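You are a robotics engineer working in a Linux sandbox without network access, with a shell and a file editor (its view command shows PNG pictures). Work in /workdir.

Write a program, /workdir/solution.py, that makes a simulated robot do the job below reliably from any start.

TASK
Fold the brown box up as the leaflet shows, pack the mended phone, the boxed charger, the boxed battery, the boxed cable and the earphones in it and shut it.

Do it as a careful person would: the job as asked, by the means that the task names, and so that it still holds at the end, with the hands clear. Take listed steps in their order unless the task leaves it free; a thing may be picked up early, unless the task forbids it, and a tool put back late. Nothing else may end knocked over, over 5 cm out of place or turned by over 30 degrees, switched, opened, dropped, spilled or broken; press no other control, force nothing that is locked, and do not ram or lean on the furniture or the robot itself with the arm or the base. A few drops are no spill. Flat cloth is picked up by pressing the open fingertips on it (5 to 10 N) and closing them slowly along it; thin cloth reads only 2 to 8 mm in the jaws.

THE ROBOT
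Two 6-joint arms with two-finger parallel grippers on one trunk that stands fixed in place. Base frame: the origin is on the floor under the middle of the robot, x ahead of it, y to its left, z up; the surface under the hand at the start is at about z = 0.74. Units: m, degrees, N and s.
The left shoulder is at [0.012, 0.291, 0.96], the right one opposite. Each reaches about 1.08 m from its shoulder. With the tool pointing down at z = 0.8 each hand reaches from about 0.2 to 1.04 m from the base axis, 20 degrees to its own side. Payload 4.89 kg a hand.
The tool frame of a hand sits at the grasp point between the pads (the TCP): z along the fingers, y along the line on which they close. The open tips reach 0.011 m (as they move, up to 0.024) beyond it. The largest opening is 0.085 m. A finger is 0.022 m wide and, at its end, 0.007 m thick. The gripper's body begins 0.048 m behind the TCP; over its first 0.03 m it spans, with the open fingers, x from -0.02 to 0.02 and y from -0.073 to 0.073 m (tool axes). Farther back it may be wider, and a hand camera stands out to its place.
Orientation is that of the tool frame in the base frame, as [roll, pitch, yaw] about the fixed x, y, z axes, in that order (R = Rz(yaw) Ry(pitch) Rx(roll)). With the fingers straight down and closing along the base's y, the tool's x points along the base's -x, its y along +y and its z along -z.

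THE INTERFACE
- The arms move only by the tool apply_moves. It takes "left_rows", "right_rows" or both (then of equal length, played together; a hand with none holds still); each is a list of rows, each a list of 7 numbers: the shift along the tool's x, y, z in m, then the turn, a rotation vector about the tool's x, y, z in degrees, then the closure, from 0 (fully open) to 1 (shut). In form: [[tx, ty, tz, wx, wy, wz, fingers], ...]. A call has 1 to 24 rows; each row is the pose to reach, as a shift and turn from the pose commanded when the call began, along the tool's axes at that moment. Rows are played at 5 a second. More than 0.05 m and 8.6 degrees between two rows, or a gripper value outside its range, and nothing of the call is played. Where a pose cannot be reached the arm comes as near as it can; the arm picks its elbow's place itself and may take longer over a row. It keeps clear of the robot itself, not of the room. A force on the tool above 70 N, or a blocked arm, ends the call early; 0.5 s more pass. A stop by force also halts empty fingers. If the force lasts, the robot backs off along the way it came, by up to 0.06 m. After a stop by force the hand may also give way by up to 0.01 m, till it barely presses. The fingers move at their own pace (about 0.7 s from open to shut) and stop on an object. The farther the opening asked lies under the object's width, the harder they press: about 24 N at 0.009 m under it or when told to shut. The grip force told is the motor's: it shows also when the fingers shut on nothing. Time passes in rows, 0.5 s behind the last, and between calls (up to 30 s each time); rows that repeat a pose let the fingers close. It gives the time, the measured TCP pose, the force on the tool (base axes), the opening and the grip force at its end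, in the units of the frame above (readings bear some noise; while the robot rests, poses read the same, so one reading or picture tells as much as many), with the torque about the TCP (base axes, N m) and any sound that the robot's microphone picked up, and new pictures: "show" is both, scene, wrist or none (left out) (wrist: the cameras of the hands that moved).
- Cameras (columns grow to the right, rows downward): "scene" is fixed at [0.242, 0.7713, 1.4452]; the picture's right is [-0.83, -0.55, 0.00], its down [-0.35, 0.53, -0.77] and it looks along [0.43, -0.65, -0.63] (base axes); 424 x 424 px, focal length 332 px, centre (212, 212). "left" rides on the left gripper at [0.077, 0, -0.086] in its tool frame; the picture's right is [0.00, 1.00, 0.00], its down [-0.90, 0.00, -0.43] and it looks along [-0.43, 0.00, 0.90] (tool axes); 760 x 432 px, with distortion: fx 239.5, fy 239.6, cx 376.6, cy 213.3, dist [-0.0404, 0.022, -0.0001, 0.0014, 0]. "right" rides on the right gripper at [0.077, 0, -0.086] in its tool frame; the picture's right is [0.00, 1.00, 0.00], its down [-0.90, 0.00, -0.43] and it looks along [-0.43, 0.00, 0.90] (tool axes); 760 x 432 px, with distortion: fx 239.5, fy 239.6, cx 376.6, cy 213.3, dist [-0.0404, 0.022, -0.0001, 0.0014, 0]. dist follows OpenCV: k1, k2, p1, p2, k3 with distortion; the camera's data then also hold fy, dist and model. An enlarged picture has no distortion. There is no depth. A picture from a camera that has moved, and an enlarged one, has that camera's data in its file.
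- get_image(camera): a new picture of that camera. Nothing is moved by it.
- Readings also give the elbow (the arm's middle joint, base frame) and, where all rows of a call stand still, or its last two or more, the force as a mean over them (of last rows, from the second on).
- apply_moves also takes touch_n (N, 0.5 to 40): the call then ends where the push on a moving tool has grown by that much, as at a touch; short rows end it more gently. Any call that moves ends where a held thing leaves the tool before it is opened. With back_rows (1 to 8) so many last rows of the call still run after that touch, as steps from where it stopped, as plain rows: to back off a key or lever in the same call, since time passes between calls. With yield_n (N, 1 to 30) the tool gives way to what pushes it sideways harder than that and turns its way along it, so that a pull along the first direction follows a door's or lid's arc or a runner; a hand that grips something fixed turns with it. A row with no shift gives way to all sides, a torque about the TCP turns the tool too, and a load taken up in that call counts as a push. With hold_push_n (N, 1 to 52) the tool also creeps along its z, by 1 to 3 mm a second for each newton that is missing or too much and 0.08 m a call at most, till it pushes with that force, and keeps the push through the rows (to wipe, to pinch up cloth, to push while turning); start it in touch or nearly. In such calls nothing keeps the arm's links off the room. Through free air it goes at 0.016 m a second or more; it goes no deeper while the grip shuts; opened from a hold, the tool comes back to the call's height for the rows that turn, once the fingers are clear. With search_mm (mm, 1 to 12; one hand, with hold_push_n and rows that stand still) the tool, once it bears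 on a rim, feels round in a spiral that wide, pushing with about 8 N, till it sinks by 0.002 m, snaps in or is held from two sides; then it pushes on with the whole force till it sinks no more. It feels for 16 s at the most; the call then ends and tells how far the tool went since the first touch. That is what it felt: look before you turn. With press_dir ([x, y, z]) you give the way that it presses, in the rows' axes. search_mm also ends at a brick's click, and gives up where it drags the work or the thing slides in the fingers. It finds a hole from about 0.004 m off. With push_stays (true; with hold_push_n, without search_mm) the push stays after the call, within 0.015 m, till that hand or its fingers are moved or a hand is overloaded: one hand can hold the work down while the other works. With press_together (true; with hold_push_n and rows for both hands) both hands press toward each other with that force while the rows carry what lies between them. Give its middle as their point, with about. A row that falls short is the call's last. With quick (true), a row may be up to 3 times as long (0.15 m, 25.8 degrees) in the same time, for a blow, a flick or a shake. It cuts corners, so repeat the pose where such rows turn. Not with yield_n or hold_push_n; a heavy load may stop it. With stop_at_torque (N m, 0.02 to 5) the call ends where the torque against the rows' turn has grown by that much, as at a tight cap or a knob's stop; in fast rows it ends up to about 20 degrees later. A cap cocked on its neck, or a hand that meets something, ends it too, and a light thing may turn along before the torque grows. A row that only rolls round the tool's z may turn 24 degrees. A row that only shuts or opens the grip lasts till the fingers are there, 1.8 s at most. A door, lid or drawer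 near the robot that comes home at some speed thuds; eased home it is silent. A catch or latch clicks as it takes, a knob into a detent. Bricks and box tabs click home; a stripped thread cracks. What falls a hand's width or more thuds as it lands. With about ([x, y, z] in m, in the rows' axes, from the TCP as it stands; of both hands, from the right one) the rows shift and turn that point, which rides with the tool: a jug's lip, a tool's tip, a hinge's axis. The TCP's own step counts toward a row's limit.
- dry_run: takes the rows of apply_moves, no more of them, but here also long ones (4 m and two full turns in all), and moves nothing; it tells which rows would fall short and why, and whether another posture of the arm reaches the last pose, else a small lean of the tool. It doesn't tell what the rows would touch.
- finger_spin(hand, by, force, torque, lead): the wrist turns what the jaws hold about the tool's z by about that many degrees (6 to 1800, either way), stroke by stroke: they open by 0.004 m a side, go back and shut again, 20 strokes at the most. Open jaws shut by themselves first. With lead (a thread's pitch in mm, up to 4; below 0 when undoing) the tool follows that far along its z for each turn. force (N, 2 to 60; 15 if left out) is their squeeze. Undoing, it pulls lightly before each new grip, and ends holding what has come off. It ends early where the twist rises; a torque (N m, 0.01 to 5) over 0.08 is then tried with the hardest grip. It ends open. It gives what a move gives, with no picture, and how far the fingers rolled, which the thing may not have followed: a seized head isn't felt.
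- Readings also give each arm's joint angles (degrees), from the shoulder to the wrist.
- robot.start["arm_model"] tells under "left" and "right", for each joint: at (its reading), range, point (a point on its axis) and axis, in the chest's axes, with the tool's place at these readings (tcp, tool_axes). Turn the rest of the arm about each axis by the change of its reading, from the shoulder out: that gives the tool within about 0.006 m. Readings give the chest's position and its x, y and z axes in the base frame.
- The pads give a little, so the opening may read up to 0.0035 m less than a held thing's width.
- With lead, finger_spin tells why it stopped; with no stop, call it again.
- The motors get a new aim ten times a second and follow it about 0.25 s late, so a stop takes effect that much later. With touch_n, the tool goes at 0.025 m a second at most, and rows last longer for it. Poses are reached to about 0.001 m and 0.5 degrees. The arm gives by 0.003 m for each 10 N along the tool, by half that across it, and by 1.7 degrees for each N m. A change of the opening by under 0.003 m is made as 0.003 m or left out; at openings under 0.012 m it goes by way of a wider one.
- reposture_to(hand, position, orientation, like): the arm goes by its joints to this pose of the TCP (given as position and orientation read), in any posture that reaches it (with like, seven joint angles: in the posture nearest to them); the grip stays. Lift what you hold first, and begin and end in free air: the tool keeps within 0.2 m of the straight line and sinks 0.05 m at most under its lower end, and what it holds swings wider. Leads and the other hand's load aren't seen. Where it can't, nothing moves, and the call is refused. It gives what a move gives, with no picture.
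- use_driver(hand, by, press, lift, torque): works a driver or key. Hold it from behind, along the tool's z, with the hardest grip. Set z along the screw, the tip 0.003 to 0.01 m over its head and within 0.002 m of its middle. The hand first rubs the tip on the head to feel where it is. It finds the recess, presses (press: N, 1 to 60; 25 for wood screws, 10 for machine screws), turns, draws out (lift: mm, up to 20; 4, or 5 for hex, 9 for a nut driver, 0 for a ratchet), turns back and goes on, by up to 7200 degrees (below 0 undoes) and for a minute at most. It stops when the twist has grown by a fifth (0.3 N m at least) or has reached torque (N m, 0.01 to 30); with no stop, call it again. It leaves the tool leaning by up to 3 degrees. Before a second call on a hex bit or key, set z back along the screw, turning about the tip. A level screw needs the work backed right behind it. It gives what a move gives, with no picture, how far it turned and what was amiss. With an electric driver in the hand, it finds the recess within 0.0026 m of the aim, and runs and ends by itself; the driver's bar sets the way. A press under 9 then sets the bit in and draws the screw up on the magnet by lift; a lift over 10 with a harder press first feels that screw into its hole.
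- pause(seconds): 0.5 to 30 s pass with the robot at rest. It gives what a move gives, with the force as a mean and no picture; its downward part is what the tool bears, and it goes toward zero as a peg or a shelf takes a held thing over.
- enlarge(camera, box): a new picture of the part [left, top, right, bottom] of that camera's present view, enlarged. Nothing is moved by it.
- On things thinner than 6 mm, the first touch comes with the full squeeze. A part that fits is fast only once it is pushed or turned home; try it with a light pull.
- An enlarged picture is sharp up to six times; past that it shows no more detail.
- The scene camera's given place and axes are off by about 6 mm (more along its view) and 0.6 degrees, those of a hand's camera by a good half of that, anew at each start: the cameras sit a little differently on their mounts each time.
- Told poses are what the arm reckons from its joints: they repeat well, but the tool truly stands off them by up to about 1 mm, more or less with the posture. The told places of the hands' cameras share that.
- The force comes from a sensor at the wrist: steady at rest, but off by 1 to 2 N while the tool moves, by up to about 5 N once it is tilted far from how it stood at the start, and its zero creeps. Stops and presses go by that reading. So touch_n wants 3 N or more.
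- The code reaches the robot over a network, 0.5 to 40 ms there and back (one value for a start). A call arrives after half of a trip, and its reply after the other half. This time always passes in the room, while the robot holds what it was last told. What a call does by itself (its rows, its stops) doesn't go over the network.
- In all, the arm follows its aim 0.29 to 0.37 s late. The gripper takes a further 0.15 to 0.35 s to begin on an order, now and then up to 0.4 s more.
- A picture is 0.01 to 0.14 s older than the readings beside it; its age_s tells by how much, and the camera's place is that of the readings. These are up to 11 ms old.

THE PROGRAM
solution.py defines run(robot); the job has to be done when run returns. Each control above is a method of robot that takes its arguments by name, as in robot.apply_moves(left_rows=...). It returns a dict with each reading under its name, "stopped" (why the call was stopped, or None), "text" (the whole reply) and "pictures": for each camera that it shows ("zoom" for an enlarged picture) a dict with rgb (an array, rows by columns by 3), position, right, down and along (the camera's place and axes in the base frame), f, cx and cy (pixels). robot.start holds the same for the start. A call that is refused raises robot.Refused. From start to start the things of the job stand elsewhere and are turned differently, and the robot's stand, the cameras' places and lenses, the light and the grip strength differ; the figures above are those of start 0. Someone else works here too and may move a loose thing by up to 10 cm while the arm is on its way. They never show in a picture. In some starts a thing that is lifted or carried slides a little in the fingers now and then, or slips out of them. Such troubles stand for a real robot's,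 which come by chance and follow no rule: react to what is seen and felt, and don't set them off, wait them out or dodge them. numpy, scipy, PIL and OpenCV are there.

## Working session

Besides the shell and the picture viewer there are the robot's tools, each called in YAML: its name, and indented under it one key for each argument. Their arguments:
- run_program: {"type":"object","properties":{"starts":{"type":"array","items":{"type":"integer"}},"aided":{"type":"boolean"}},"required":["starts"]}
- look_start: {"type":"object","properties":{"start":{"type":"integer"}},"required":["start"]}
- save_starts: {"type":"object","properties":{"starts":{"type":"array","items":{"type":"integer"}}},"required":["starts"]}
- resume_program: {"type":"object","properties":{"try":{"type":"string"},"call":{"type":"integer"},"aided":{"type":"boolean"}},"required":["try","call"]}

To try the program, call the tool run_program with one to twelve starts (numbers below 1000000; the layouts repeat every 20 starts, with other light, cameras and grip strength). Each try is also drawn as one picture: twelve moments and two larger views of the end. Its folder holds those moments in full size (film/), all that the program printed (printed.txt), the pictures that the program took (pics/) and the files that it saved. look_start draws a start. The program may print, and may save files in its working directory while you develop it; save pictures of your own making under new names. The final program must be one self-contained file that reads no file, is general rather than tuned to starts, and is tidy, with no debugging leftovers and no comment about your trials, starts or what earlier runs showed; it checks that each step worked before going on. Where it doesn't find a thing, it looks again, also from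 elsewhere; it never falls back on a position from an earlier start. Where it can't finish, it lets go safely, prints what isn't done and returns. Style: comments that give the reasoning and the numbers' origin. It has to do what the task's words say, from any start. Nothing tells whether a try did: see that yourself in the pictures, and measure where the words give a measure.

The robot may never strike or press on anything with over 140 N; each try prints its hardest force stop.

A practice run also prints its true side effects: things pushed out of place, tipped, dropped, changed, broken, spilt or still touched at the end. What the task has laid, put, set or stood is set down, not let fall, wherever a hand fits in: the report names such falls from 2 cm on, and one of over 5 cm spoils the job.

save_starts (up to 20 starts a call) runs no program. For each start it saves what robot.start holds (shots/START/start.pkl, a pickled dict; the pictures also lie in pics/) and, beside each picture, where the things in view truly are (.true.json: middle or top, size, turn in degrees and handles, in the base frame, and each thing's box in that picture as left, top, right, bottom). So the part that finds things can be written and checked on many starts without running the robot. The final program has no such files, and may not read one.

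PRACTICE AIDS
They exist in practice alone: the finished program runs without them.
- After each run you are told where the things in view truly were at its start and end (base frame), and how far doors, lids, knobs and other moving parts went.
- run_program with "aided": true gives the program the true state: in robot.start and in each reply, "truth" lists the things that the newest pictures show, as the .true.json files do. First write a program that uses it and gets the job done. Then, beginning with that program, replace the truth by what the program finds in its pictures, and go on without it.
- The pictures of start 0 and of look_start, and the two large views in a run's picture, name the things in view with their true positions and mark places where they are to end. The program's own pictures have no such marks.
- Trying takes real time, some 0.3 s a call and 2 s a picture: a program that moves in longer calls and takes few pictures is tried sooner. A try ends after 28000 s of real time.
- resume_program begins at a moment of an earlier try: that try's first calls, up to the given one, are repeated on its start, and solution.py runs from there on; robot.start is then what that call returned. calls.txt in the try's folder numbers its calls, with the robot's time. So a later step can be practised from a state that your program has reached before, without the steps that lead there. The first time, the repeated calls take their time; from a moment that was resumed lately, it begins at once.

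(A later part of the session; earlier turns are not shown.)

```bash
cd /workdir && cat src/k_job.py
```

```text
# ---------------------------------------------------------------------------------------------- the job

class Job:
    """Looks, plans, acts and checks, step by step."""

    def __init__(self, robot):
        self.rig = Rig(robot)
        self.planner = Planner(self.rig.arms, Bench())
        self.box = Box.flat(0.6, 0, 0)   # only the middle of the first search
        self.pinned = None               # the hand that pins the box down, and how
        self.seen_by = None              # the hand whose camera has seen the box since it was pinned
        self.stages = leaflet()          # the steps that are still to be made
        self.failed = defaultdict(list)  # for each step the plans that came to nothing
        self.things = {}                 # where each thing was last seen

    # ---- getting about

    def way(self, hand, goal, **options):
        return self.planner.route(hand, self.rig.at[hand], goal, self.rig.balls(OTHER[hand]), self.box, **options)

    def travel(self, hand, goal, load=None, insist=True):
        """Take a hand to a pose. With insist the other arm gives way if need be, unless it is holding the box."""
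        other = OTHER[hand]
        path = self.way(hand, goal, load=load)
        if path is None and insist and not self.pinned:
            hulls = self.rig.arms[hand].hull([self.rig.at[hand], goal])[0]
            self.travel(other, self.planner.rest(other, self.box, hulls), insist=False)
            path = self.way(hand, goal, load=load)
        if path is None:
            raise Failed(f'there is no free way for the {hand} hand')
        self.rig.move(hand, *path, rest=1)

    def pins(self, hand):
        return bool(self.pinned) and self.pinned[0] == hand

    def unpin(self):
        """The working hand goes first, since its arm may lie over the other."""
        if self.pinned:
            hand = self.pinned[0]
            try:
                self.park(OTHER[hand])
            finally:
                self.pinned = None
                self.rise(hand)

    def park(self, hand):
        if self.pins(hand):
            self.unpin()
        rest = self.planner.rest(hand, self.box, self.rig.balls(OTHER[hand])[None] if self.pinned else None)
        if np.linalg.norm(rest.p - self.rig.at[hand].p) > 0.08:
            self.travel(hand, rest)

    def rise(self, hand):
        """Let go of whatever card the hand has and go straight up until the fingertips are over the walls."""
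        rig = self.rig
        if self.pins(hand):
            return
        if 0.5 < rig.width(hand) < 20 and rig.at[hand].w < rig.width(hand):
            rig.grip(hand, 32)
        low = TABLE + 0.105 - rig.at[hand].p[2]
        if low > 0:
            rig.play({hand: [raised(rig.at[hand], low)]}, 0.015, rest=1)

    def look(self, hand, eye, target, points, roll=None, views=()):
        """A picture of the points from near eye, but not from where the given views were taken.

        If the hand can get to no such place, it looks from where it is.
        """
        rig = self.rig
        rolling = (rig.arms[hand].roll(*rig.at[hand][:2]), 1500) if roll is None else (roll, 150)
        poses = self.planner.viewpoints(hand, rig.balls(OTHER[hand]), self.box, eye, target, points, *rolling,
                                        [view.place[0] for view in views])
        for pose, effort in [(pose, 0) for pose in poses[:12]] + [(pose, 300) for pose in poses[:16:4]]:
            path = self.way(hand, pose, effort=effort)
            if path and not rig.play({hand: path}, rest=1):
                break
        return rig.view(hand)

    # ---- the first look round

    def find_blank(self):
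        """Search the start pictures for the blank, then new ones from wherever the hands can look."""
        rig = self.rig
        views = [rig.view(camera, picture) for camera, picture in rig.robot.start['pictures'].items()]
        for hand, way in ((None, 0), ('left', 30), ('right', -30), ('left', -10), ('right', 10)):
            if hand:
                target = rig.arms[hand].base * [1, 1, 0] + 0.6 * heading(way) + Z * TABLE
                views += [self.look(hand, target - 0.25 * heading(way) + 0.4 * Z, target, target[None])]
                self.park(hand)
                views += [rig.view('scene')]
            guesses = search_box(views, self.box, 0.6, range(0, 360, 5))
            box, _ = max((fit_box(views, guess) for guess in guesses), key=lambda fit: fit[1])
            box, share = fit_box(views, box, calibrate=True)
            if share > 0.6:
                self.box = box
                return views
        raise Failed('the flat box was not found')

    def locate(self, views, box, creases=()):
        """The box fitted to the views; if it is not where it was, it is searched for in a hand's breadth round it."""
        fits = [fit_box(views, box, creases)]
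        if fits[0][1] < 0.7:
            fits += [fit_box(views, guess, creases)
                     for guess in search_box(views, box, 0.16, box['yaw'] + np.arange(-45, 46, 5))]
        return max(fits, key=lambda fit: fit[1])

    def box_has_moved(self, views):
        """Take the box's new place if these views show it more than their own error of 1 cm from the old."""
        box, share = self.locate(views, self.box)
        if share < 0.6 or moved(box, self.box) < 0.01:
            return False
        self.things.update({name: thing._replace(foot=box.world(self.box.local(thing.foot)),
                                                 yaw=thing.yaw + box['yaw'] - self.box['yaw'])
                            for name, thing in self.things.items() if thing.packed(self.box)})
        self.box = box
        return True

    def calibrate(self, hand):
        """Find the error of a hand camera's mount: turned about, it shifts the blank the other way."""
        for _ in range(3):
            middle, rim = self.box.world([50, 0, 0]), self.box.rim()
            home = unit((self.rig.arms[hand].base - middle) * [1, 1, 0])
            views = [self.look(hand, middle + back * home + height * Z, middle, rim, roll)
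                     for back, height, roll in ((0.16, 0.33, 0), (0.03, 0.29, 110), (0.03, 0.29, -110))]
            self.box = self.locate(views[-1:], self.box)[0]
            for _ in range(2):
                self.box = fit_box(views, self.box, calibrate=True)[0]
            # Had the blank been moved between the pictures, each would put it somewhere else.
            singles = [fit_box([view], self.box) for view in views]
            if all(share > 0.6 and moved(box, self.box) < 0.002 for box, share in singles):
                return views
            self.rig.mounts[hand] = np.zeros(6)
        raise Failed(f'the pictures of the {hand} camera do not agree')

    def look_beyond(self, hand, bearing):
        """Two pictures 4 cm apart of what stands behind or beside the blank; shut fingers hide less of it."""
        middle = self.box.world([50, 0, 0])
        home = unit((self.rig.arms[hand].base - middle) * [1, 1, 0])
        eye, back = middle + 0.18 * home + 0.33 * Z, turn(Z, bearing) @ home
        pair = []
        for shift in np.outer((-0.02, 0.02), np.cross(Z, back)):
            self.travel(hand, aimed(eye + shift, eye + shift - 0.38 * back - 0.33 * Z, back)._replace(w=0.0))
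            self.rig.wait(1)
            pair.append(self.rig.view(hand))
        return pair

    def survey(self):
        """Find the blank, set the hand cameras right on it, and map what the arms have to keep clear of."""
        views = self.find_blank()
        pairs = [self.look_beyond('left', bearing) for bearing in (0, 45)]
        views += [pair[0] for pair in pairs] + self.calibrate('left')
        self.park('left')
        self.planner.room = Room(views, pairs, self.box)
        anchors = self.calibrate('right')
        mat = self.planner.room.mat
        views += anchors
        views += [self.look('right', (mat.mean(0) + self.box.world([0, 0, 0])) / 2 + 0.36 * Z, mat.mean(0), mat)]
        self.park('right')
        views.append(self.rig.view('scene'))
        fit_box(anchors + views[-1:], self.box, calibrate=True)
        self.planner.room = Room(views, pairs, self.box)

    # ---- folding

    def inspect(self, hand, step, before=None):
        """Look where the box lies. After a try at the step, with the box as it was before, read its creases too.

        One silhouette fits a panel at more than one angle, so the creases take two viewpoints.
        """
        creases = step.creases if before else []
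        wanted = np.isin(RIM_PANEL, [list(PANELS).index(name) for name in step.creases])
        points = np.vstack([self.box.rim()[::4], self.box.rim()[wanted], self.box.but(step.result).rim()[wanted]])
        for up in (0, 70, 150):
            views, box = [], self.box
            for aside in ([-60, -40], [60, 40]) if before else ([-up, 0],):
                views.append(self.look(hand, box.world(np.add(step.eye, [*aside, up])), box.world(step.focus),
                                       points, views=views))
            box, share = self.locate(views, box, creases)
            if before:
                starts = [{name: state[name] for name in creases}
                          for state in (self.box, before, step.result, *step.mishaps)]
                box, share = self.locate(views, read_creases(views, box.but(starts[0]), creases, starts), creases)
            if share > 0.6:
                self.box = box
                return
        raise Failed('the box is not to be seen')

    def pin(self, hand, pin):
        """Press a fingertip on the box. 30 N holds it against the edge preloads, which are up to 16 N."""
        rig = self.rig
        self.travel(hand, pinning(self.box, pin, 75))
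        rig.touch(hand, pinning(self.box, pin, 14), 5, 0.005) or rig.touch(hand, pinning(self.box, pin, -3))
        if rig.measured(hand).p[2] > pinning(self.box, pin, 14).p[2]:
            raise Failed('the finger that was to hold the box came down on something else')
        rig.push(hand, -Z, 30, 12)
        self.pinned = hand, pin

    def attempt(self, step, plan):
        """One try at a step: pin the box, have the working hand look for itself, and go."""
        rig, hand, other = self.rig, plan.hand, OTHER[plan.hand]
        if not (self.pins(other) and self.pinned[1] is plan.pin and rig.force(other)[2] > 15
                and np.linalg.norm(rig.measured(other).p - pinning(self.box, plan.pin).p) < 0.012):
            self.unpin()
            self.park(hand)
            self.pin(other, plan.pin)
            self.seen_by = None
        if self.seen_by != hand:
            before = self.box
            self.inspect(hand, step)
            if moved(before, self.box) > 0.008:
                raise Failed('the box has been moved')
        self.travel(hand, step.keys(self.box, plan.variant)[0])
        step.do(self, hand, plan.variant)

    def make(self, todo, later):
        """Make the steps of a stage, the one with most room first, each until a picture shows it done."""
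        tries = 0
        while todo:
            plans = [(self.planner.plan(step, self.box, self.pinned, self.failed[step.name]), step) for step in todo]
            plan, step = max(plans, key=lambda entry: entry[0].score if entry[0] else -1)
            tries += 1
            if tries > 5:
                raise Failed(f'the {step.name} would not fold')
            if plan is None or (plan.score < 0.004 and tries == 1):
                self.relocate(todo, later)
                continue
            before = self.box
            try:
                self.attempt(step, plan)
            except Failed as trouble:
                print(f'{step.name}: {trouble}')
                if self.pinned:
                    self.rise(plan.hand)
                else:
                    self.withdraw()
            self.inspect(plan.hand, step, before)
            self.seen_by = plan.hand
            if step.done(self.box):
                # Edges that lie on card are read less well than the step sets them.
                self.box = self.box.but({name: np.clip(self.box[name], angle - 8, angle + 8)
                                         for name, angle in step.result.items()})
                todo.remove(step)
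                tries = 0
            else:
                self.failed[step.name].append(plan)

    def relocate(self, steps, later):
        """Slide the box to where there is room for these steps, and if possible for the later ones too."""
        self.withdraw()
        find = self.planner.relocation
        for goal in find(self.box, steps + later, 0.12) or find(self.box, steps, 0.6) or find(self.box, steps, 0.6, 0):
            found = self.planner.slide(self.box, goal)
            if found is None:
                return
            self.park(OTHER[found[0]])
            self.slide(*found, goal)
            self.rise(found[0])
            self.inspect(found[0], steps[0])
            self.seen_by = found[0]

    def slide(self, hand, poses, goal):
        """Take the box along, by a side that stands up or else under the open fingertips."""
        rig = self.rig
        if self.box.handles():
            self.travel(hand, raised(poses[0], 0.06)._replace(w=40.0))
            if rig.touch(hand, poses[0]._replace(w=40.0), 5, 0.005):
                return
            rig.grip(hand, 0)
            rig.play({hand: poses[1:]}, 0.008, rest=2)
            rig.grip(hand, 40)
        else:
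            self.travel(hand, raised(poses[0], 0.06))
            rig.touch(hand, raised(poses[0], -0.008), 4, 0.004)
            rig.play({hand: [rig.at[hand]]}, rest=5, hold_push_n=12)
            rig.play({hand: [raised(pose, (rig.at[hand].p - pose.p)[2]) for pose in poses[1:]]}, 0.005, rest=3, hold_push_n=12)
        self.box = goal

    def fold(self):
        while self.stages:
            self.make(self.stages[0], [step for steps in self.stages[1:] for step in steps] + [Shut()])
            del self.stages[0]
        # Where both hands can shut the box, either can also pack it; and it is best moved while it is empty.
        if not self.planner.workable(Shut(), self.box):
            self.relocate([Shut()], [])

    # ---- packing

    def spot(self, view, near, reach, names, least=CLEARLY):
        """Note where these things lie if the view shows them near a point; returns the names of those that it does."""
        finder = Finder(view, self.box, self.planner.room)
        found = [finder.find(name, near, reach) for name in names]
        found = {thing.name: thing for thing, gain in found if gain > least}
        self.things.update(found)
        return list(found)

    def overlook(self, target, reach, height):
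        """A picture of the bench round a point, by the hand that is nearer."""
        hand = min(HANDS, key=lambda hand: np.linalg.norm(self.rig.arms[hand].base - target))
        self.park(OTHER[hand])
        return self.look(hand, target + Z * height, target,
                         np.array([target + reach * heading(way) for way in range(0, 360, 30)] + [target]))

    def search(self, name):
        """Look for a thing, and note the others on the way: where it was, on the mat, in the tray, and all round."""
        mat, tray = self.planner.room.mat.mean(0), self.box.world([0, 0, 0])
        places = [self.things[name].foot] if name in self.things else []
        places += [mat, tray, (mat + tray) / 2] + [mat + 0.16 * heading(way) for way in (45, 225, 135, 315)]
        faint = []
        for place, height in zip(places, itertools.cycle((0.27, 0.32))):
            view = self.overlook(place, 0.13, height)
            if np.linalg.norm(place - tray) < 0.1:
                self.box_has_moved([view])
            if name in self.spot(view, place, 0.24, KINDS):
                return
            faint.append(Finder(view, self.box, self.planner.room).find(name, place, 0.24))
        # Chance patterns differ from view to view, so the faint finding that most views agree on is taken.
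        faint = [(thing, gain) for thing, gain in faint if gain > FAINTLY]
        support = [sum(gain for other, gain in faint if np.linalg.norm(other.foot - thing.foot) < 0.01) for thing, _ in faint]
        if not faint or max(support) < 2 * FAINTLY:
            raise Failed(f'the {name} was not found')
        self.things[name] = faint[np.argmax(support)][0]

    def plan_transfer(self, name, held=None):
        waiting = {hand: self.rig.arms[hand].hull([self.planner.rest(hand, self.box)])[0][0] for hand in HANDS}
        others = [thing for thing in self.things.values() if thing.name != name]
        plan = self.planner.transfer(self.things[name], others, self.box, waiting, held)
        if plan is None:
            raise Failed('no hand has room for it')
        return plan

    def make_room(self, name):
        """If a thing has come to lie close beside the box or under its lid, slide the box away from it."""
        thing = self.things[name]
        if thing.foot[2] != TABLE + CARD / 1000 and np.linalg.norm((self.box.rim() - thing.foot)[:, :2], axis=1).min() < 0.09:
            self.planner.room.keep_clear(thing.foot, 0.09)
            self.relocate([Shut()], [])

    def holds(self, name, plan):
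        """The pads give, so a held thing reads up to 3.5 mm narrow; a carton gives a little more."""
        return -7 < self.rig.width(plan.hand) - self.things[name].size[plan.hold[0]] < 3

    def pick(self, name, plan):
        """Take a last look from just over the thing, since it may have been moved, then grip it and lift it."""
        rig, hand, seen = self.rig, plan.hand, self.things[name]
        self.park(OTHER[hand])
        self.travel(hand, raised(seen.gripped(plan.hold, plan.spare, plan.tilt), CARRY))
        if not self.spot(rig.view(hand), seen.foot, 0.04, [name], FAINTLY if seen.foot[2] == TABLE else CLEARLY):
            raise Failed('it is no longer where it was')
        thing = self.things[name]
        if np.linalg.norm(thing.corners() - seen.corners(), axis=1).max() > 0.015:
            raise Failed('it lies differently from how it was seen')
        pose = thing.gripped(plan.hold, plan.spare, plan.tilt)
        rig.move(hand, raised(pose, 0.045), step=0.015)
        if rig.touch(hand, raised(pose, 0.006), 4, 0.004) or rig.touch(hand, pose, 4) and rig.measured(hand).p[2] > pose.p[2] + 0.005:
            raise Failed('the fingers came down on something')
        # Cartons get the least squeeze that the jaws have; the phone is heavier and can take more.
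        rig.grip(hand, thing.size[plan.hold[0]] - (9 if thing.size[0] > 100 else 5))
        if not self.holds(name, plan):
            raise Failed('the fingers did not close on it as they should')
        rig.move(hand, raised(rig.at[hand], 0.015), step=0.004, rest=2)
        rig.move(hand, raised(pose, CARRY)._replace(w=rig.at[hand].w), step=0.012)
        if not self.holds(name, plan):
            raise Failed('it slipped out')

    def set_down(self, hand, pose, allowed):
        """Lower the held thing until it touches, and let go if that is within allowed (m) over the pose."""
        rig = self.rig
        closed = pose._replace(w=rig.at[hand].w)
        touched = rig.touch(hand, raised(closed, 0.009), 3, 0.004) or rig.touch(hand, raised(closed, -0.009), 3)
        high = rig.measured(hand).p[2] - pose.p[2]
        if touched and high < allowed:
            rig.grip(hand, pose.w)
        rig.move(hand, raised(rig.at[hand], CARRY - high), step=0.012, rest=1)
        return touched and high < allowed

    def place(self, name, plan):
        rig, hand, thing = self.rig, plan.hand, self.things[name]
        grip = thing.gripped(plan.hold, 0)
        load = (thing.sole() - grip.p) @ grip.R
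        for allowed in (0.008, 0.008, 0.016, 0.016):
            self.travel(hand, raised(thing.put(self.box, plan.slot).gripped(plan.hold, 0), CARRY)._replace(w=rig.at[hand].w), load)
            if not self.holds(name, plan):
                raise Failed('it slipped out')
            # The box is loose as well, so the hand looks at it once more before it goes in.
            if self.box_has_moved([rig.view(hand), rig.view('scene')]):
                plan = self.plan_transfer(name, (hand, plan.hold))
                continue
            goal = thing.put(self.box, plan.slot)
            if self.set_down(hand, goal.gripped(plan.hold, 8), allowed):
                self.things[name] = goal
                return goal
        raise Failed('it would not go down into the tray')

    def put_back(self, name, plan):
        """After a failure: set the thing down where it came from if it is still held, and open the hand."""
        rig, hand = self.rig, plan.hand
        home = self.things[name].gripped(plan.hold, plan.spare, plan.tilt)
        if self.holds(name, plan) and rig.at[hand].w < rig.width(hand):
            self.rise(hand)
            self.travel(hand, raised(home, CARRY)._replace(w=rig.at[hand].w))
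            self.set_down(hand, home, CARRY)
        if rig.at[hand].p[2] < TABLE + 0.06:
            rig.grip(hand, min(max(rig.width(hand) + 8, rig.at[hand].w), OPEN))
        self.rise(hand)

    def bring(self, name):
        """Pack one thing. Whatever goes wrong, it is looked for again and taken from where it then lies."""
        for attempt in range(7):
            if attempt or name not in self.things:
                self.search(name)
            plan = None
            try:
                plan = self.plan_transfer(name)
                self.pick(name, plan)
                goal = self.place(name, plan)
                if self.spot(self.rig.view(plan.hand), goal.foot, 0.03, [name]) and self.things[name].packed(self.box):
                    return
                self.search(name)
                if self.things[name].packed(self.box):
                    return
            except Failed as trouble:
                print(f'{name}: {trouble}')
                if plan:
                    self.put_back(name, plan)
                elif attempt:
                    self.make_room(name)
                    break
        raise Failed(f'the {name} could not be packed')

    def unpacked(self):
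        """The things that two pictures of the tray do not show lying well inside it."""
        tray, names = self.box.world([0, 0, 0]), list(KINDS)
        for aside in ([-30, 0, 0], [-50, 50, 0]):
            view = self.overlook(self.box.world(aside), 0.13, 0.3)
            self.box_has_moved([view])
            seen = self.spot(view, tray, 0.14, names)
            names = [name for name in names if name not in seen or not self.things[name].packed(self.box)]
            if not names:
                break
        return names

    def pack(self):
        names = list(KINDS)
        for _ in range(3):
            for name in names:
                try:
                    self.bring(name)
                except Failed as trouble:
                    print(trouble)
            names = self.unpacked()
            if not names:
                return
        raise Failed('not in the box: ' + ', '.join(names))

    # ---- shutting

    def shut(self):
        rig, step = self.rig, Shut()
        for tries in itertools.count():
            hand, R = self.planner.pressing(step, self.box)
            self.park(OTHER[hand])
            # Seen from low down on the near side, a lid that gapes by a few millimetres stands out against the bench.
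            step.eye = (0, 240 * np.sign(self.box.local(rig.arms[hand].base)[1]), 200)
            self.inspect(hand, step, self.box)
            if step.done(self.box):
                return
            if tries == 6:
                raise Failed('the lid does not stay shut')
            try:
                if self.box['lid'] > 55:
                    first = self.box['lid'] - 14
                    self.travel(hand, step.press(self.box, R, first))
                    rig.play({hand: [step.press(self.box, R, lid) for lid in np.linspace(first, 91.5, 12)[1:]]},
                             rest=2, touch_n=15)
                    rig.wait(7)
                    self.rise(hand)
                    self.box = self.box.but(step.result)
                    continue
                self.park(hand)
                plan = self.planner.plan(step, self.box, failed=self.failed[step.name])
                if plan is None:
                    self.relocate([step], [])
                    continue
                self.failed[step.name].append(plan)   # counts only if the lid is still open after this
                for hand, pose in step.keys(self.box, plan.variant)[0].items():
                    self.travel(hand, pose, insist=False)
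                step.carry(self, plan.variant)
            except Failed as trouble:
                print(f'lid: {trouble}')

    def withdraw(self):
        """Both hands let go of the card and go to their waiting places."""
        for action, hand in itertools.product((self.rise, self.park), HANDS):
            try:
                action(hand)
            except Failed as trouble:
                print(trouble)
```

```bash
cd /workdir && cat src/c_card.py && cat dev/hook.py dev/r3.py dev/res.py dev/t38.py
```

```text
# ---------------------------------------------------------------------------------------------- the box

CARD = 3.0      # thickness; the creases lie at half of it
Panel = namedtuple('Panel', 'parent hinge out outline')


def named(side, part):
    return ('left ' if side > 0 else 'right ') + part


def die_cut():
    """The flat blank, measured from overhead pictures: each panel's crease, way out and outline."""
    def across(*half):
        return list(half) + [(u, -v) for u, v in reversed(half)]

    panels = {
        'base': (None, (0, 0), X, across((-81.5, 111.5), (81.5, 111.5))),
        'front wall': ('base', (-81.5, 0), -X, across((-81.5, 112), (-126.5, 112))),
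        'wall top': ('front wall', (-126.5, 0), -X, across((-126.5, 109), (-133.3, 109))),
        'inner wall': ('wall top', (-133.3, 0), -X, across(
            (-133.3, 108.5), (-177.5, 106), (-177.5, 78), (-180.5, 76), (-180.5, 48), (-177.5, 46))),
        'back wall': ('base', (81.5, 0), X, across((81.5, 111.5), (126.8, 111.5))),
        'lid': ('back wall', (126.8, 0), X, across((126.8, 107), (280.3, 107))),
        'flap': ('lid', (280.3, 0), X, across((280.3, 101), (317, 90))),
    }
    for s in (1, -1):
        for part, parent, hinge, out, outline in (
                ('side', 'base', (0, 111.5), s * Y, [(-79.7, 111.5), (-79.7, 156.7), (79.7, 156.7), (79.7, 111.5)]),
                ('front ear', named(s, 'side'), (-78.2, 0), -X,
                 [(-78.2, 114), (-137.3, 114), (-137.3, 145), (-116, 155), (-78.2, 155)]),
                ('back ear', named(s, 'side'), (78.2, 0), X,
                 [(78.2, 114), (130.3, 114), (130.3, 145), (111, 155), (78.2, 155)]),
                ('wing', 'lid', (0, 107), s * Y,
                 [(131, 107), (134, 115), (141, 123), (156, 134), (173, 143), (259, 143), (273.5, 107)])):
            panels[named(s, part)] = (parent, (hinge[0], s * hinge[1]), out, [(u, s * v) for u, v in outline])
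    return {name: Panel(parent, np.array([*hinge, CARD / 2]), out, np.array(outline, float))
            for name, (parent, hinge, out, outline) in panels.items()}


PANELS = die_cut()


def rim_samples():
    """Points every 6 mm round each panel: the panel's index, the point and the way along the rim."""
    rows = []
    for index, panel in enumerate(PANELS.values()):
        for a, b in zip(panel.outline, np.roll(panel.outline, -1, 0)):
            count = int(np.linalg.norm(b - a) // 6)
            rows += [[index, *(a + (b - a) * (k + 0.5) / count), 0, *unit(b - a), 0] for k in range(count)]
    rows = np.array(rows)
    return rows[:, 0].astype(int), rows[:, 1:4], rows[:, 4:]


RIM_PANEL, RIM_POINT, RIM_WAY = rim_samples()
BALANCE = np.array([68, 0, CARD])   # the middle of the blank's weight
LID_POINTS = np.array([[u, v, CARD / 2] for u in range(140, 275, 16) for v in range(-96, 97, 16)])


class Box(dict):
    """Where the box is ('x', 'y', 'yaw') and how far each crease is folded (by the panel's name)."""

    @classmethod
    def flat(cls, x, y, yaw):
        return cls({'x': x, 'y': y, 'yaw': yaw, **dict.fromkeys(PANELS, 0.0)})

    def but(self, changes):
        return Box({**self, **changes})

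    def slid(self, shift, spin):
        """The box shifted, and turned about its point of balance."""
        turned = self.but({'yaw': self['yaw'] + spin})
        x, y, _ = turned.world([0, 0, 0]) + self.world(BALANCE) - turned.world(BALANCE) + shift
        return turned.but({'x': x, 'y': y})

    def handles(self):
        """The middles of the sides that stand up, by which the box can be gripped."""
        return [[0, side * 111.5, 30] for side in (1, -1) if self[named(side, 'side')] > 75]

    @property
    def axes(self):
        return turn(Z, self['yaw'])

    def world(self, points):
        return np.array([self['x'], self['y'], TABLE]) + np.asarray(points) @ self.axes.T / 1000

    def local(self, points):
        return (points - self.world([0, 0, 0])) @ self.axes * 1000

    def frames(self):
        """For each panel the rotation and shift that take it from the flat blank into the box's frame."""
        frames = {None: (np.eye(3), np.zeros(3))}
        for name, panel in PANELS.items():
            R, t = frames[panel.parent]
            bend = turn([panel.out[1], -panel.out[0], 0], self[name])
            frames[name] = (R @ bend, t + R @ (panel.hinge - bend @ panel.hinge))
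        del frames[None]
        return frames

    def place(self, panels, points):
        """Points of the flat blank, each on the panel of that index, in the base frame."""
        R, t = (np.array(part)[panels] for part in zip(*self.frames().values()))
        return self.world(np.einsum('nij,nj->ni', R, points) + t)

    def rim(self):
        return self.place(RIM_PANEL, RIM_POINT + Z * CARD / 2)

    def skin(self):
        """Points of the card that stands up: the rims, and the lid, which is wider than a hand."""
        points = np.vstack([self.rim(), self.place(np.full(len(LID_POINTS), list(PANELS).index('lid')), LID_POINTS)])
        return points[points[:, 2] > TABLE + 0.012]

    def slabs(self):
        """Each panel's outline on its outer face, its middle plane and its inner face, in the base frame."""
        origin, axes = self.world([0, 0, 0]), self.axes / 1000
        return [origin + (panel.outline @ R[:, :2].T + t + np.outer([0, CARD / 2, CARD], R[:, 2])[:, None]) @ axes.T
                for panel, (R, t) in zip(PANELS.values(), self.frames().values())]

    def pose(self, point, R, w=0.0, pad=None):
        """The pose that puts the fingertips at a point of the box's frame, with the tool's axes R in it.

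        With pad, a direction, it is the tip of the pad of the finger on that side that goes there.
        """
        side = 0 if pad is None else np.sign(R[:, 1] @ pad)
        return Pose(self.world(point - R @ [0, side * w / 2, tip_length(w)]), self.axes @ R, w)


def moved(a, b):
    """How far the corners of the base lie apart in two findings of the box."""
    corners = [[u, v, 0] for u in (-82, 82) for v in (-112, 112)]
    return np.linalg.norm(a.world(corners) - b.world(corners), axis=1).max()


# ---- dev hook
import pickle, time as _t
LOG=[]; T={}
import builtins as _b
TRACE=[]; QUIET=True
def print(*a):
    TRACE.append(' '.join(map(str,a)))
    if not QUIET: _b.print(*a)
def true_box():
    b=T['brown box']; C=np.array(b['centre'][:2]); A=[];B=[]
    for n,t in T.items():
        k={'left side':(0,111.5),'right side':(0,-111.5),'front wall':(-81.5,0),'back wall':(81.5,0)}.get(n[10:])
        if k and 'pivot' in t and t['stamp']==b['stamp']: A.append(k); B.append(t['pivot'][:2])
    A=np.array(A+[(0,0)])/1000; B=np.array(B+[C]); a=A-A.mean(0); c=B-B.mean(0)
    th=np.degrees(np.arctan2((a[:,0]*c[:,1]-a[:,1]*c[:,0]).sum(),(a*c).sum())) if len(A)>2 else b['yaw']+90
    C=B.mean(0)-turn(Z,th)[:2,:2]@A.mean(0); box=Box.flat(C[0],C[1],th)
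    for n,t in T.items():
        k=n[10:].replace('lid wing','wing').replace('lid flap','flap')
        if 'now' in t and k in PANELS: box[k]=t['now']
    return box
_note,_view=Rig.note,Rig.view
CALLS=[0]; STATES={}
def note(self,reply):
    CALLS[0]+=reply is not self.robot.start
    if reply.get('pictures'):
        for t in reply.get('truth') or []: T[t['name']]=dict(t,stamp=len(LOG))
    if reply.get('stopped') and 'as was asked' not in reply['stopped']: print('   stop',reply['t'],reply['stopped'][:70])
    for l in reply.get('text','').splitlines():
        if 'short' in l and 'stopped' not in l: print('   TEXT',l[:200])
    if reply.get('heard'): print('   heard',reply['t'],reply['heard'])
    return _note(self,reply)
def view(self,camera,picture=None):
    if picture is None: picture=self.note(self.robot.get_image(camera=camera))['pictures'][camera]
    elif not T: note(self,self.robot.start)
    p=dict(picture); p['rgb']=cv2.imencode('.png',np.ascontiguousarray(p['rgb']))[1].tobytes()
    import traceback
    LOG.append(dict(camera=camera,picture=p,at={h:tuple(a) for h,a in self.at.items()},truth=dict(T),t=self.readings['t'],mounts={k:v.copy() for k,v in self.mounts.items()},
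        box=dict(JOB[0].box),by=[f.name for f in traceback.extract_stack()[-6:-1]]))
    return _view(self,camera,picture)
Rig.note,Rig.view=note,view
JOB=[]; _init=Job.__init__
def init(self,robot): _init(self,robot); JOB.append(self)
Job.__init__=init
def short(n): return ''.join(w[0] for w in n.split())
def report(job,tag,keys=()):
    s=f"{job.rig.readings['t']:.0f} {tag}"
    if 'brown box' in T:
        tb=true_box(); b=job.box
        s+=f" err={np.round(tb.local(b.world([0,0,0]))[:2],1).tolist()},{wrap(b['yaw']-tb['yaw']):.1f} "+' '.join(f"{short(k)}={b[k]:.0f}/{tb[k]:.0f}" for k in PANELS if k in keys or abs(b[k]-tb[k])>6)
    else: s+=' '+' '.join(f"{short(k)}={job.box[k]:.0f}" for k in keys)
    print(s)
def mark(job):
    r=job.rig
    STATES[CALLS[0]]=dict(box=dict(job.box),mounts={k:v.copy() for k,v in r.mounts.items()},at={h:tuple(a) for h,a in r.at.items()},adrift=set(r.adrift),pinned=job.pinned,seen_by=job.seen_by,T=dict(T),
        left=[[s.name for s in st] for st in job.stages],arms={h:dict(a.__dict__) for h,a in r.arms.items()},things={k:tuple(v) for k,v in job.things.items()})
    return f'#{CALLS[0]}'
def save():
    open('trace.txt','w').write('\n'.join(TRACE)+'\n')
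    if QUIET and TRACE: _b.print(TRACE[-1])
    pickle.dump(CALLLOG,open('calls.pkl','wb')); pickle.dump(LOG,open('log.pkl','wb')); R=JOB[0].planner.room
    if isinstance(R,Room): pickle.dump((STATES,dict(front=R.front,wall=R.wall,mat=R.mat,free=R.free<0,tall=R.tall.data.astype('f4'),grid=R.grid.__dict__)),open('state.pkl','wb'))
def restore(robot,blob,call):
    import zlib,base64
    s,r=pickle.loads(zlib.decompress(base64.b85decode(blob))); CALLS[0]=call
    robot.start.setdefault('arm_model',{h:{'point':[[0,0,0]]} for h in HANDS}); robot.start.setdefault('chest position',[0,0,0])
    job=Job(robot); rig=job.rig; T.update(s['T'])
    for h in HANDS: rig.arms[h].__dict__.update(s['arms'][h]); rig.at[h]=Pose(*s['at'][h])
    rig.mounts.update(s['mounts']); rig.adrift=s['adrift']; job.box=Box(s['box']); job.pinned=s['pinned']; job.seen_by=s['seen_by']
    job.stages=[x for x in ([q for q in st if any(q.name in l for l in s.get('left',[]))] for st in job.stages) if x]
    if s['things']: job.things={k:Thing(*v) for k,v in s['things'].items()}
    R=job.planner.room=Room.__new__(Room); R.front,R.wall,R.mat=r['front'],r['wall'],r['mat']; R.tall=cKDTree(r['tall']); R.grid=Grid([0,0],1,1); R.grid.__dict__.update(r['grid'])
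    R.spots=R.grid.points(); c=r['free']; R.free=(ndimage.distance_transform_edt(~c)-ndimage.distance_transform_edt(c))*R.grid.cell
    return job
_inspect,_attempt,_reloc,_survey=Job.inspect,Job.attempt,Job.relocate,Job.survey
def inspect(self,hand,step,before=None):
    _inspect(self,hand,step,before)
    if before or VERBOSE: report(self,f"  {'after' if before else 'before'} {hand[0]}",step.creases if before else ())
def attempt(self,step,plan):
    o=OTHER[plan.hand]
    if self.pins(o) and self.pinned[1] is plan.pin: print(f'   pinF{self.rig.force(o)[2]:.0f} d{1000*np.linalg.norm(self.rig.measured(o).p-pinning(self.box,plan.pin).p):.0f}')
    print(f"{self.rig.readings['t']:.0f} {mark(self)} {step.name} by {plan.hand} score {plan.score*1000:.0f} v{[i for i,v in enumerate(step.variants) if v is plan.variant][0]} skew {step.askew(plan.variant,plan.pin[0]):.2f} pin {plan.pin[0]} {np.degrees(np.arccos(-plan.pin[1][2,2])):.0f}"); _attempt(self,step,plan)
def relocate(self,steps,later):
    b=self.box; t=_t.process_time(); _reloc(self,steps,later); report(self,f"relocated {np.round(1000*(self.box.world([68,0,0])-b.world([68,0,0])))[:2]} {self.box['yaw']-b['yaw']:.0f} cpu {_t.process_time()-t:.0f}")
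def survey(self):
    _survey(self); R=self.planner.room; report(self,f"survey front {R.front[0][:2].round(2)} {R.front[1]:.3f} wall {R.wall[1]:.3f} tall {R.tall.n}")
Job.inspect,Job.attempt,Job.relocate,Job.survey=inspect,attempt,relocate,survey
VERBOSE=0
_pick,_place,_spot=Job.pick,Job.place,Job.spot
def pick(self,name,plan):
    print(f"{self.rig.readings['t']:.0f} {mark(self)} {name} {plan.hand} {plan.hold} {plan.spare} t{plan.tilt} {plan.slot} score {plan.score*1000:.0f}"); _pick(self,name,plan)
    print(f"   w {self.rig.width(plan.hand):.1f} g {self.rig.readings[plan.hand+'_grip_force']:.0f}")
def spot(self,view,near,reach,names,*a):
    seen=_spot(self,view,near,reach,names,*a)
    print('   spot',' '.join(f"{n.split()[-1][:3]}:"+('-' if n not in seen else f"{1000*np.linalg.norm(self.things[n].foot[:2]-T[n]['centre'][:2]):.0f}/{wrap(self.things[n].yaw-T[n]['yaw']):.0f}" if n in T else 'y') for n in names)); return seen
Job.pick,Job.spot=pick,spot
def resume(robot,cams=('scene','left','right')):
    job=Job(robot)
    for c in cams: job.rig.view(c)
    for t in T.values(): t['stamp']=0
    job.box=true_box(); return job
def say(job,hand,tag,keys=(),pic=True):
    rig=job.rig
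    if pic: rig.view(hand)
    tb=true_box(); m=rig.measured(hand); tip=job.box.local(m.p+m.R[:,2]*tip_length(m.w)/1000)
    print(tag,'tip',tip.round(1),'F',(rig.force(hand)@job.box.axes).round(1),f'w{rig.width(hand):.1f}',' '.join(f'{short(k)}={tb[k]:.1f}' for k in keys))
def padsay(job,h,out,K):
    rig=job.rig; box=job.box
    def s(tag):
        rig.view(h); tb=true_box(); m=rig.measured(h); sg=np.sign(m.R[:,1]@(box.axes@out))
        tip=box.local(m.p+m.R@[0,sg*m.w/2000,tip_length(m.w)/1000])
        print(tag,'pad',tip.round(1),'F',(rig.force(h)@box.axes).round(1),f'w{rig.width(h):.1f} g{rig.readings[h+"_grip_force"]:.0f}',' '.join(f'{short(k)}={tb[k]:.1f}' for k in K),'box',box.local(tb.world([0,0,0]))[:2].round(1),f"{tb['yaw']-box['yaw']:.1f}")
    return s
_play=Rig.play; CALLLOG=[]
def play(self,paths,step=0.04,rest=0,**o):
    before=dict(self.at); r=_play(self,paths,step,rest,**o)
    CALLLOG.append((CALLS[0],self.readings['t'],{h:tuple(p[-1]) for h,p in paths.items()},o,r,{h:tuple(self.measured(h)) for h in HANDS},self.readings['text']))
    for h in paths:
        m=self.measured(h); j=self.readings[h+'_joint angles']
        if r and 'fell short' in r: print(f"   SHORT#{CALLS[0]} {h[0]} n{len(paths[h])} F{np.linalg.norm(self.force(h)):.0f} j{j}")
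        if abs(abs(j[6])-abs(self.arms[h].roll(m.p,m.R)))>4: print(f"   POSTURE#{CALLS[0]} {h[0]} roll {self.arms[h].roll(m.p,m.R):.0f} j{j}")
    return r
Rig.play=play
def main(job):
    todo = [('finding the box', job.survey), ('folding it', job.fold), ('packing it', job.pack), ('shutting it', job.shut)]
    todo=todo[FROM:]; setbacks = 0
    while todo and setbacks < 3:
        try:
            print(todo[0][0],mark(job)); todo[0][1]()
            del todo[0]
        except Failed as trouble:
            print(f'{todo[0][0]}: {trouble}')
            setbacks += 1
        job.withdraw()
    print('Not done: ' + ', '.join(name for name, _ in todo) if todo else 'The box is folded, packed and shut.')
FROM=0
def run(robot):
    global FROM
    if 'BLOB' in globals():
        job=restore(robot,BLOB,CALL); FROM=globals().get('STAGE') or (1 if job.stages else 2)
    else: job=Job(robot)
    try: main(job)
    finally: save()
# usage: res.py RUN CALL runfile  -> builds solution.py that restores the job's state of that moment
import sys,pickle,zlib,base64,subprocess
run,call,f=sys.argv[1],int(sys.argv[2]),sys.argv[3:] or ['dev/r3.py']
import glob
S,r=pickle.load(open(sorted(glob.glob(f'/workdir/runs/{run}*/state.pkl'),key=len)[0],'rb'))
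if call not in S: sys.exit(f'no such mark {list(S)}')
blob=base64.b85encode(zlib.compress(pickle.dumps((S[call],r)),9))
open('/workdir/dev/_blob.py','w').write(f'BLOB={blob!r}\nCALL={call}\n')
subprocess.run(['/workdir/dev/mk.sh','dev/_blob.py',*f])
# t38.py RUN first last hand : measured tips in the box frame
exec(open('dev/core.py').read())
import re
run,a,b,h=sys.argv[1],int(sys.argv[2]),int(sys.argv[3]),sys.argv[4]
S,_=pickle.load(open(f'runs/{run}/state.pkl','rb')); L=pickle.load(open(f'runs/{run}/log.pkl','rb'))
C=pickle.load(open(f'runs/{run}/calls.pkl','rb'))
for n,t,goal,o,r,m,text in C:
    if a<=n<=b and h in goal:
        box=Box([e for e in L if e['t']>=t][0]['box']); q=Pose(*m[h]); g=Pose(*goal[h]); tip=lambda q,w:box.local(q.p+q.R[:,2]*tip_length(w)/1000)
        F=np.array(eval(re.search(h+r'_ft_force: (\[.*?\])',text).group(1)))@box.axes
        print(n,f'{t:.0f}','cmd',tip(g,q.w).round(1),f'w{g.w:.0f}','is',tip(q,q.w).round(1),f'w{q.w:.1f}','F',F.round(0),' '.join(k[:5] for k in o),(r or '')[:0],'CLICK'*text.count('click'))
```

```bash
cd /workdir && for s in 5:147:175:right 18:167:200:right 11:167:200:left; do IFS=: read a b c d <<< "$s"; echo "== start $a"; python3 dev/t38.py 077_start$a $b $c $d; done; grep -h "inner wall" runs/077_start*/trace.txt
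```

```text
== start 5
149 416 cmd [-157.8   -0.   111.3] w50 is [-156.7   -0.4  110.3] w50.5 F [ 1. -0.  1.]   
150 417 cmd [-157.8   -0.    81.3] w50 is [-157.4   -0.4   80.7] w50.5 F [ 1. -0.  0.]   
152 426 cmd [-61.    0.   34.9] w46 is [-60.8  -0.6  36. ] w48.4 F [-4.  0.  7.]   
153 427 cmd [-63.  -0.  29.] w45 is [-61.8  -0.6  30.9] w48.4 F [-1. -1.  9.]   
154 430 cmd [-67.3   0.   20.4] w42 is [-66.1  -0.6  21.8] w44.7 F [-1. -1.  7.]   
155 432 cmd [-72.5   0.   13.3] w35 is [-71.7  -0.3  15.5] w36.0 F [0. 0. 7.]   
156 434 cmd [-75.1   0.   11.4] w9 is [-74.2  -0.4  14.4] w30.4 F [-5. -1. 12.]   
157 436 cmd [-76.7  -0.   10.6] w9 is [-73.8  -0.4  13.9] w30.4 F [ 2.  1. 10.]   
158 438 cmd [-75.6  -0.   10. ] w9 is [-73.7  -0.6  13.4] w28.7 F [-0. -0. 11.]   
159 440 cmd [-75.3   0.    9.4] w9 is [-73.3  -0.6  12.9] w27.3 F [-0.  0.  9.]   
160 441 cmd [-74.8  -0.    8.9] w9 is [-72.8  -0.4  12.5] w25.5 F [-0.  1. 10.]   
161 443 cmd [-74.5   0.    8.3] w9 is [-73.   -0.3  12. ] w23.5 F [-1.  0. 11.]   
162 446 cmd [-74.9   0.    8.1] w9 is [-73.9  -0.4  11.9] w21.5 F [-1. -0. 11.]   
163 447 cmd [-75.9   0.    8.2] w9 is [-74.2  -0.4  11.9] w20.9 F [ 0. -0. 11.]   
164 449 cmd [-78.   0.  12.] w33 is [-77.1  -0.4  11.8] w33.6 F [ 3. -1.  2.]   
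165 450 cmd [-78.  -0.  72.] w33 is [-77.7  -0.6  70.8] w33.1 F [1. 0. 0.]   
166 451 cmd [-78.   -0.   82.7] w33 is [-77.9  -0.4  81.7] w33.1 F [ 1. -0.  0.]   
167 453 cmd [-76.2 -70.7 151.3] w85 is [-75.9 -71.7 150.1] w84.7 F [ 1.  0. -0.]   
169 455 cmd [  0.3 -25.1 183.5] w85 is [  1.  -25.9 182.2] w84.7 F [1. 0. 0.]   
171 461 cmd [-356.4 -167.9  289.1] w85 is [-355.5 -168.8  288.1] w84.7 F [1. 0. 0.]   
173 466 cmd [-285.7 -240.6  289.1] w85 is [-285.1 -241.4  288. ] w84.7 F [ 1. -0.  0.]   
== start 18
168 451 cmd [-155.1    0.   112.4] w50 is [-155.3   -0.2  112.4] w50.0 F [-0.  0. -1.]   
169 452 cmd [-155.1    0.    82.4] w50 is [-155.     0.3   83. ] w50.0 F [ 0. -0. -1.]   
171 461 cmd [-61.1  -0.   34.3] w46 is [-61.   -0.6  36.6] w47.2 F [-2.  0.  5.]   
172 462 cmd [-63.   -0.   28.8] w45 is [-62.1  -0.7  32. ] w46.8 F [1. 0. 6.]   
173 464 cmd [-67.3   0.   20.3] w42 is [-65.6  -0.6  24.1] w43.9 F [-0.  0.  7.]   
174 466 cmd [-72.5   0.   13.3] w35 is [-71.2  -0.5  17.5] w35.3 F [-1.  0.  7.]   
175 467 cmd [-75.5  -0.   11.2] w9 is [-74.6  -0.6  16.6] w28.1 F [-5. -1. 13.]   
176 469 cmd [-78.   -0.   10.1] w9 is [-77.3  -0.5  16.7] w20.5 F [-6. -0. 14.]   
177 471 cmd [-80.6   0.    9.2] w9 is [-80.1  -0.6  16.3] w13.3 F [-7. -1. 17.]   
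178 473 cmd [-82.   -0.    8.5] w9 is [-79.7  -0.5  13.9] w11.5 F [3. 1. 8.]   
179 474 cmd [-81.8  -0.    8.2] w9 is [-79.4  -0.6  13.1] w11.2 F [2. 1. 6.]   
180 476 cmd [-81.6  -0.    8.2] w9 is [-79.4  -0.6  12. ] w10.8 F [4. 1. 6.]   
181 477 cmd [-81.2   0.    8.1] w9 is [-79.3  -0.6  11.5] w10.4 F [ 2. -0.  5.]   
182 478 cmd [-78.   0.  12.] w30 is [-77.8  -0.4  12.1] w29.9 F [-1. -1. -0.]   
183 480 cmd [-78.   0.  72.] w30 is [-78.4  -0.3  72.5] w29.9 F [-0.  0. -0.]   
184 481 cmd [-78.   0.  62.] w0 is [-78.4  -0.7  62.3] w0.0 F [-0.  0. -0.]   
185 483 cmd [-78.   0.  42.] w0 is [-78.1   0.2  50.7] w0.0 F [-0.  0. -0.] touch  
186 485 cmd [-78.1   0.2  50.7] w0 is [-77.7  -0.2  49.3] w0.0 F [-5. -2. 23.] hold_ push_ press  
187 486 cmd [-78.   0.  82.] w0 is [-79.1  -0.7  77.8] w0.0 F [-0.  0. -0.]   
188 488 cmd [-78.  30.  62.] w0 is [-78.  30.  62.] w0.0 F [-1. -0. -0.]   
189 490 cmd [-78.  30.  42.] w0 is [-78.   30.5  50.4] w0.0 F [-1. -0.  0.] touch  
190 492 cmd [-78.   30.5  50.4] w0 is [-77.1  30.1  49.4] w0.0 F [-7. -3. 37.] hold_ push_ press  
191 494 cmd [-78.  30.  82.] w0 is [-80.5  29.7  75.4] w0.0 F [-1.  0. -0.]   
192 495 cmd [-78. -30.  62.] w0 is [-78.2 -30.2  61.8] w0.0 F [-0.  0. -0.]   
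193 497 cmd [-78. -30.  42.] w0 is [-78.1 -30.4  50.3] w0.0 F [-1.  0. -0.] touch  
194 500 cmd [-78.1 -30.4  50.3] w0 is [-77.2 -30.3  49.5] w0.0 F [-8. -3. 36.] hold_ push_ press  
195 501 cmd [-78. -30.  82.] w0 is [-80.4 -30.2  75.4] w0.0 F [-1.  1. -1.]   
196 504 cmd [-64.6 -74.6 152.3] w85 is [-64.4 -73.6 152.2] w85.0 F [-1. -1. -0.]   
198 506 cmd [-12.5 -17.1 189.1] w85 is [-12.  -17.7 189.3] w85.0 F [-1.  1.  0.]   
200 513 cmd [-381.4 -198.6  290.3] w85 is [-382.5 -197.9  289.8] w85.0 F [-1.  0. -1.]   
== start 11
170 455 cmd [32.  39.7 86.6] w0 is [29.7 40.5 81.9] w0.0 F [-0. -1.  5.]   
171 459 cmd [-313.9  241.1  290.5] w85 is [-316.2  241.3  285.4] w85.0 F [1. 0. 0.]   
176 478 cmd [-36.4  51.4 164.6] w85 is [-36.9  51.  164.6] w85.0 F [0. 0. 2.]   
179 485 cmd [-157.4    0.   111.2] w50 is [-157.4    0.1  110.9] w50.4 F [1. 0. 0.]   
180 486 cmd [-157.4    0.    81.2] w50 is [-157.9   -0.4   81.7] w50.4 F [1. 0. 0.]   
182 494 cmd [-63.2  -0.   35. ] w50 is [-63.4  -0.4  36.9] w52.0 F [ 1. -1.  5.]   
183 496 cmd [-63.    0.   28.9] w45 is [-61.8  -0.2  32.6] w47.6 F [ 3. -1.  7.]   
184 498 cmd [-67.3   0.   20.4] w42 is [-64.8  -0.2  25.1] w44.4 F [1. 0. 4.]   
185 499 cmd [-67.3  -0.   20.4] w42 is [-65.6  -0.1  22. ] w45.2 F [4. 0. 6.]   
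186 501 cmd [-72.5   0.   13.3] w35 is [-71.7   0.4  14.3] w35.6 F [3. 1. 4.]   
187 502 cmd [-75.3  -0.   11.4] w9 is [-73.7   0.3  13.7] w30.8 F [1. 1. 7.]   
188 504 cmd [-76.6  -0.   10.5] w9 is [-75.2   0.3  13. ] w27.2 F [ 1.  2. 10.]   
189 506 cmd [-77.2  -0.    9.5] w9 is [-77.7   0.3  12.9] w19.2 F [-4.  2. 10.]   
190 507 cmd [-80.   -0.    8.9] w9 is [-78.    0.4  12.3] w16.4 F [5. 2. 8.]   
191 509 cmd [-80.2   0.    8.5] w9 is [-77.8   0.3  11.7] w14.4 F [6. 2. 8.]   
192 511 cmd [-80.   -0.    8.2] w9 is [-77.9   0.3  11.3] w12.4 F [6. 2. 8.]   
193 512 cmd [-80.4   0.    8.1] w9 is [-78.    0.3  11.1] w12.0 F [6. 1. 9.]   
194 514 cmd [-80.6  -0.    8.1] w9 is [-78.    0.3  11.1] w11.6 F [6. 1. 9.]   
195 515 cmd [-78.   0.  12.] w30 is [-78.5   0.3  10.5] w30.0 F [1. 0. 0.]   
196 516 cmd [-78.   0.  72.] w30 is [-78.4  -0.   70.6] w30.0 F [ 2.  1. -0.]   
197 518 cmd [-78.   0.  62.] w0 is [-78.8  -0.2  60.6] w0.0 F [ 1. -0.  0.]   
198 520 cmd [-78.   0.  42.] w0 is [-79.1  -0.   50.9] w0.0 F [1. 0. 1.] touch  
199 522 cmd [-79.1  -0.   50.9] w0 is [-78.3   0.1  50.4] w0.0 F [-4.  3. 23.] hold_ push_ press  
200 523 cmd [-78.   0.  82.] w0 is [-79.2   0.8  78.6] w0.0 F [ 1.  0. -0.]   
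468 #175 inner wall by left score 27 v2 skew 0.00 pin (35, 40) 38
inner wall: the left hand was stopped: stopped in row 11 (left hand): the held thing left the tool; the commanded pose is now the measured one
486 #184 inner wall by left score 15 v3 skew 0.00 pin (35, 40) 38
534 #207 inner wall by left score -1 v0 skew 0.00 pin (58, -40) 50
445 #167 inner wall by left score 30 v0 skew 0.00 pin (35, -40) 25
392 #148 inner wall by right score 30 v0 skew 0.00 pin (35, 40) 25
403 #154 inner wall by left score 30 v0 skew 0.00 pin (35, -40) 25
448 #167 inner wall by right score 38 v0 skew 0.00 pin (58, 40) 25
400 #149 inner wall by left score 38 v0 skew 0.00 pin (58, -40) 25
453 #185 inner wall by right score 28 v2 skew 0.00 pin (35, 40) 25
404 #157 inner wall by right score 33 v0 skew 0.00 pin (58, 40) 38
407 #147 inner wall by right score 33 v0 skew 0.00 pin (58, 40) 38
inner wall: the tabs stuck short of their slots
455 #170 inner wall by right score 29 v1 skew 0.00 pin (35, 40) 25
inner wall: a move was refused: -0.14823529411764702 is not a number from 0 to 1
520 #197 inner wall by right score 28 v2 skew 0.00 pin (58, 40) 25
inner wall: a move was refused: -0.03176470588235292 is not a number from 0 to 1
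578 #225 inner wall by right score 27 v3 skew 0.00 pin (35, 40) 25
inner wall: the right hand was stopped: stopped in row 2 (right hand): the force on the tool passed its limit at 72 N (the readings are from after the stop); the commanded pose is now the measured one
638 #253 inner wall by left score 26 v4 skew 0.00 pin (35, -40) 25
inner wall: the right hand was stopped: the arm fell short of its pose
folding it: the inner wall would not fold
664 #263 inner wall by right score 24 v4 skew 0.00 pin (58, 40) 25
inner wall: the right hand was stopped: stopped in row 4 (right hand): the force on the tool passed its limit at 70 N (the readings are from after the stop); the commanded pose is now the measured one
714 #286 inner wall by right score 22 v5 skew 0.00 pin (58, -40) 38
inner wall: the right hand was stopped: the arm fell short of its pose
738 #295 inner wall by left score 19 v0 skew 0.00 pin (35, -40) 38
inner wall: the tabs stuck short of their slots
793 #323 inner wall by left score 17 v2 skew 0.00 pin (35, -40) 38
inner wall: the tabs stuck short of their slots
829 #343 inner wall by right score 15 v3 skew 0.00 pin (35, 40) 25
inner wall: a move was refused: -0.14823529411764702 is not a number from 0 to 1
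folding it: the inner wall would not fold
913 #374 inner wall by right score 15 v0 skew 0.00 pin (35, 40) 25
inner wall: a move was refused: -0.14823529411764702 is not a number from 0 to 1
968 #400 inner wall by right score 12 v1 skew 0.00 pin (58, 40) 38
inner wall: the tabs stuck short of their slots
1037 #431 inner wall by right score 11 v2 skew 0.00 pin (58, 40) 38
inner wall: the right hand was stopped: stopped in row 23 (right hand): the held thing left the tool; the commanded pose is now the measured one
1058 #440 inner wall by left score 9 v1 skew 0.00 pin (35, -40) 38
inner wall: the left hand was stopped: stopped in row 20 (left hand): the held thing left the tool; the commanded pose is now the measured one
1107 #458 inner wall by left score 9 v5 skew 0.00 pin (35, -40) 25
inner wall: the tabs stuck short of their slots
folding it: the inner wall would not fold
483 #167 inner wall by left score 32 v1 skew 0.00 pin (58, 40) 38
385 #146 inner wall by right score 30 v0 skew 0.00 pin (35, 40) 25
```

```bash
cd /workdir && ls runs | tail -30; ls runs/077_start18; ls dev | tr '\n' ' '
```

```text
069_start1
069_start10
069_start16
069_start4
070_start1
071_start0
072_start0
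073_start4
074_start1
074_start10
074_start13
074_start18
074_start4
074_start6
074_start7
074_start8
075_start18
076_start1
076_start13
076_start8
077_start1
077_start11
077_start14
077_start17
077_start18
077_start2
077_start3
077_start5
077_start7
077_start9
calls.pkl
calls.txt
film
film.png
log.pkl
pics
printed.txt
solution.py
state.pkl
trace.txt
_blob.py cache core.py e1.py e10.py e11.py e12.py e13.py e14.py e15.py e16.py e2.py e3.py e4.py e5.py e6.py e7.py e8.py e9.py ed.py geom.py hook.py lib.py lib0.py mk.sh ortho.py prim.py r1.py r2.py r3.py res.py s1.py s3.py s4.py s5.py sheet.py show.py t1.py t10.py t11.py t12.py t13.py t14.py t15.py t16.py t2.py t20.py t21.py t22.py t23.py t24.py t25.py t26.py t27.py t3.py t30.py t31.py t32.py t33.py t34.py t35.py t36.py t37.py t38.py t4.py t5.py t6.py t7.py t8.py t9.py tops.py tr.py tt.sh x1.py x2.py x3.py x4.py x5.py x6.py 
```

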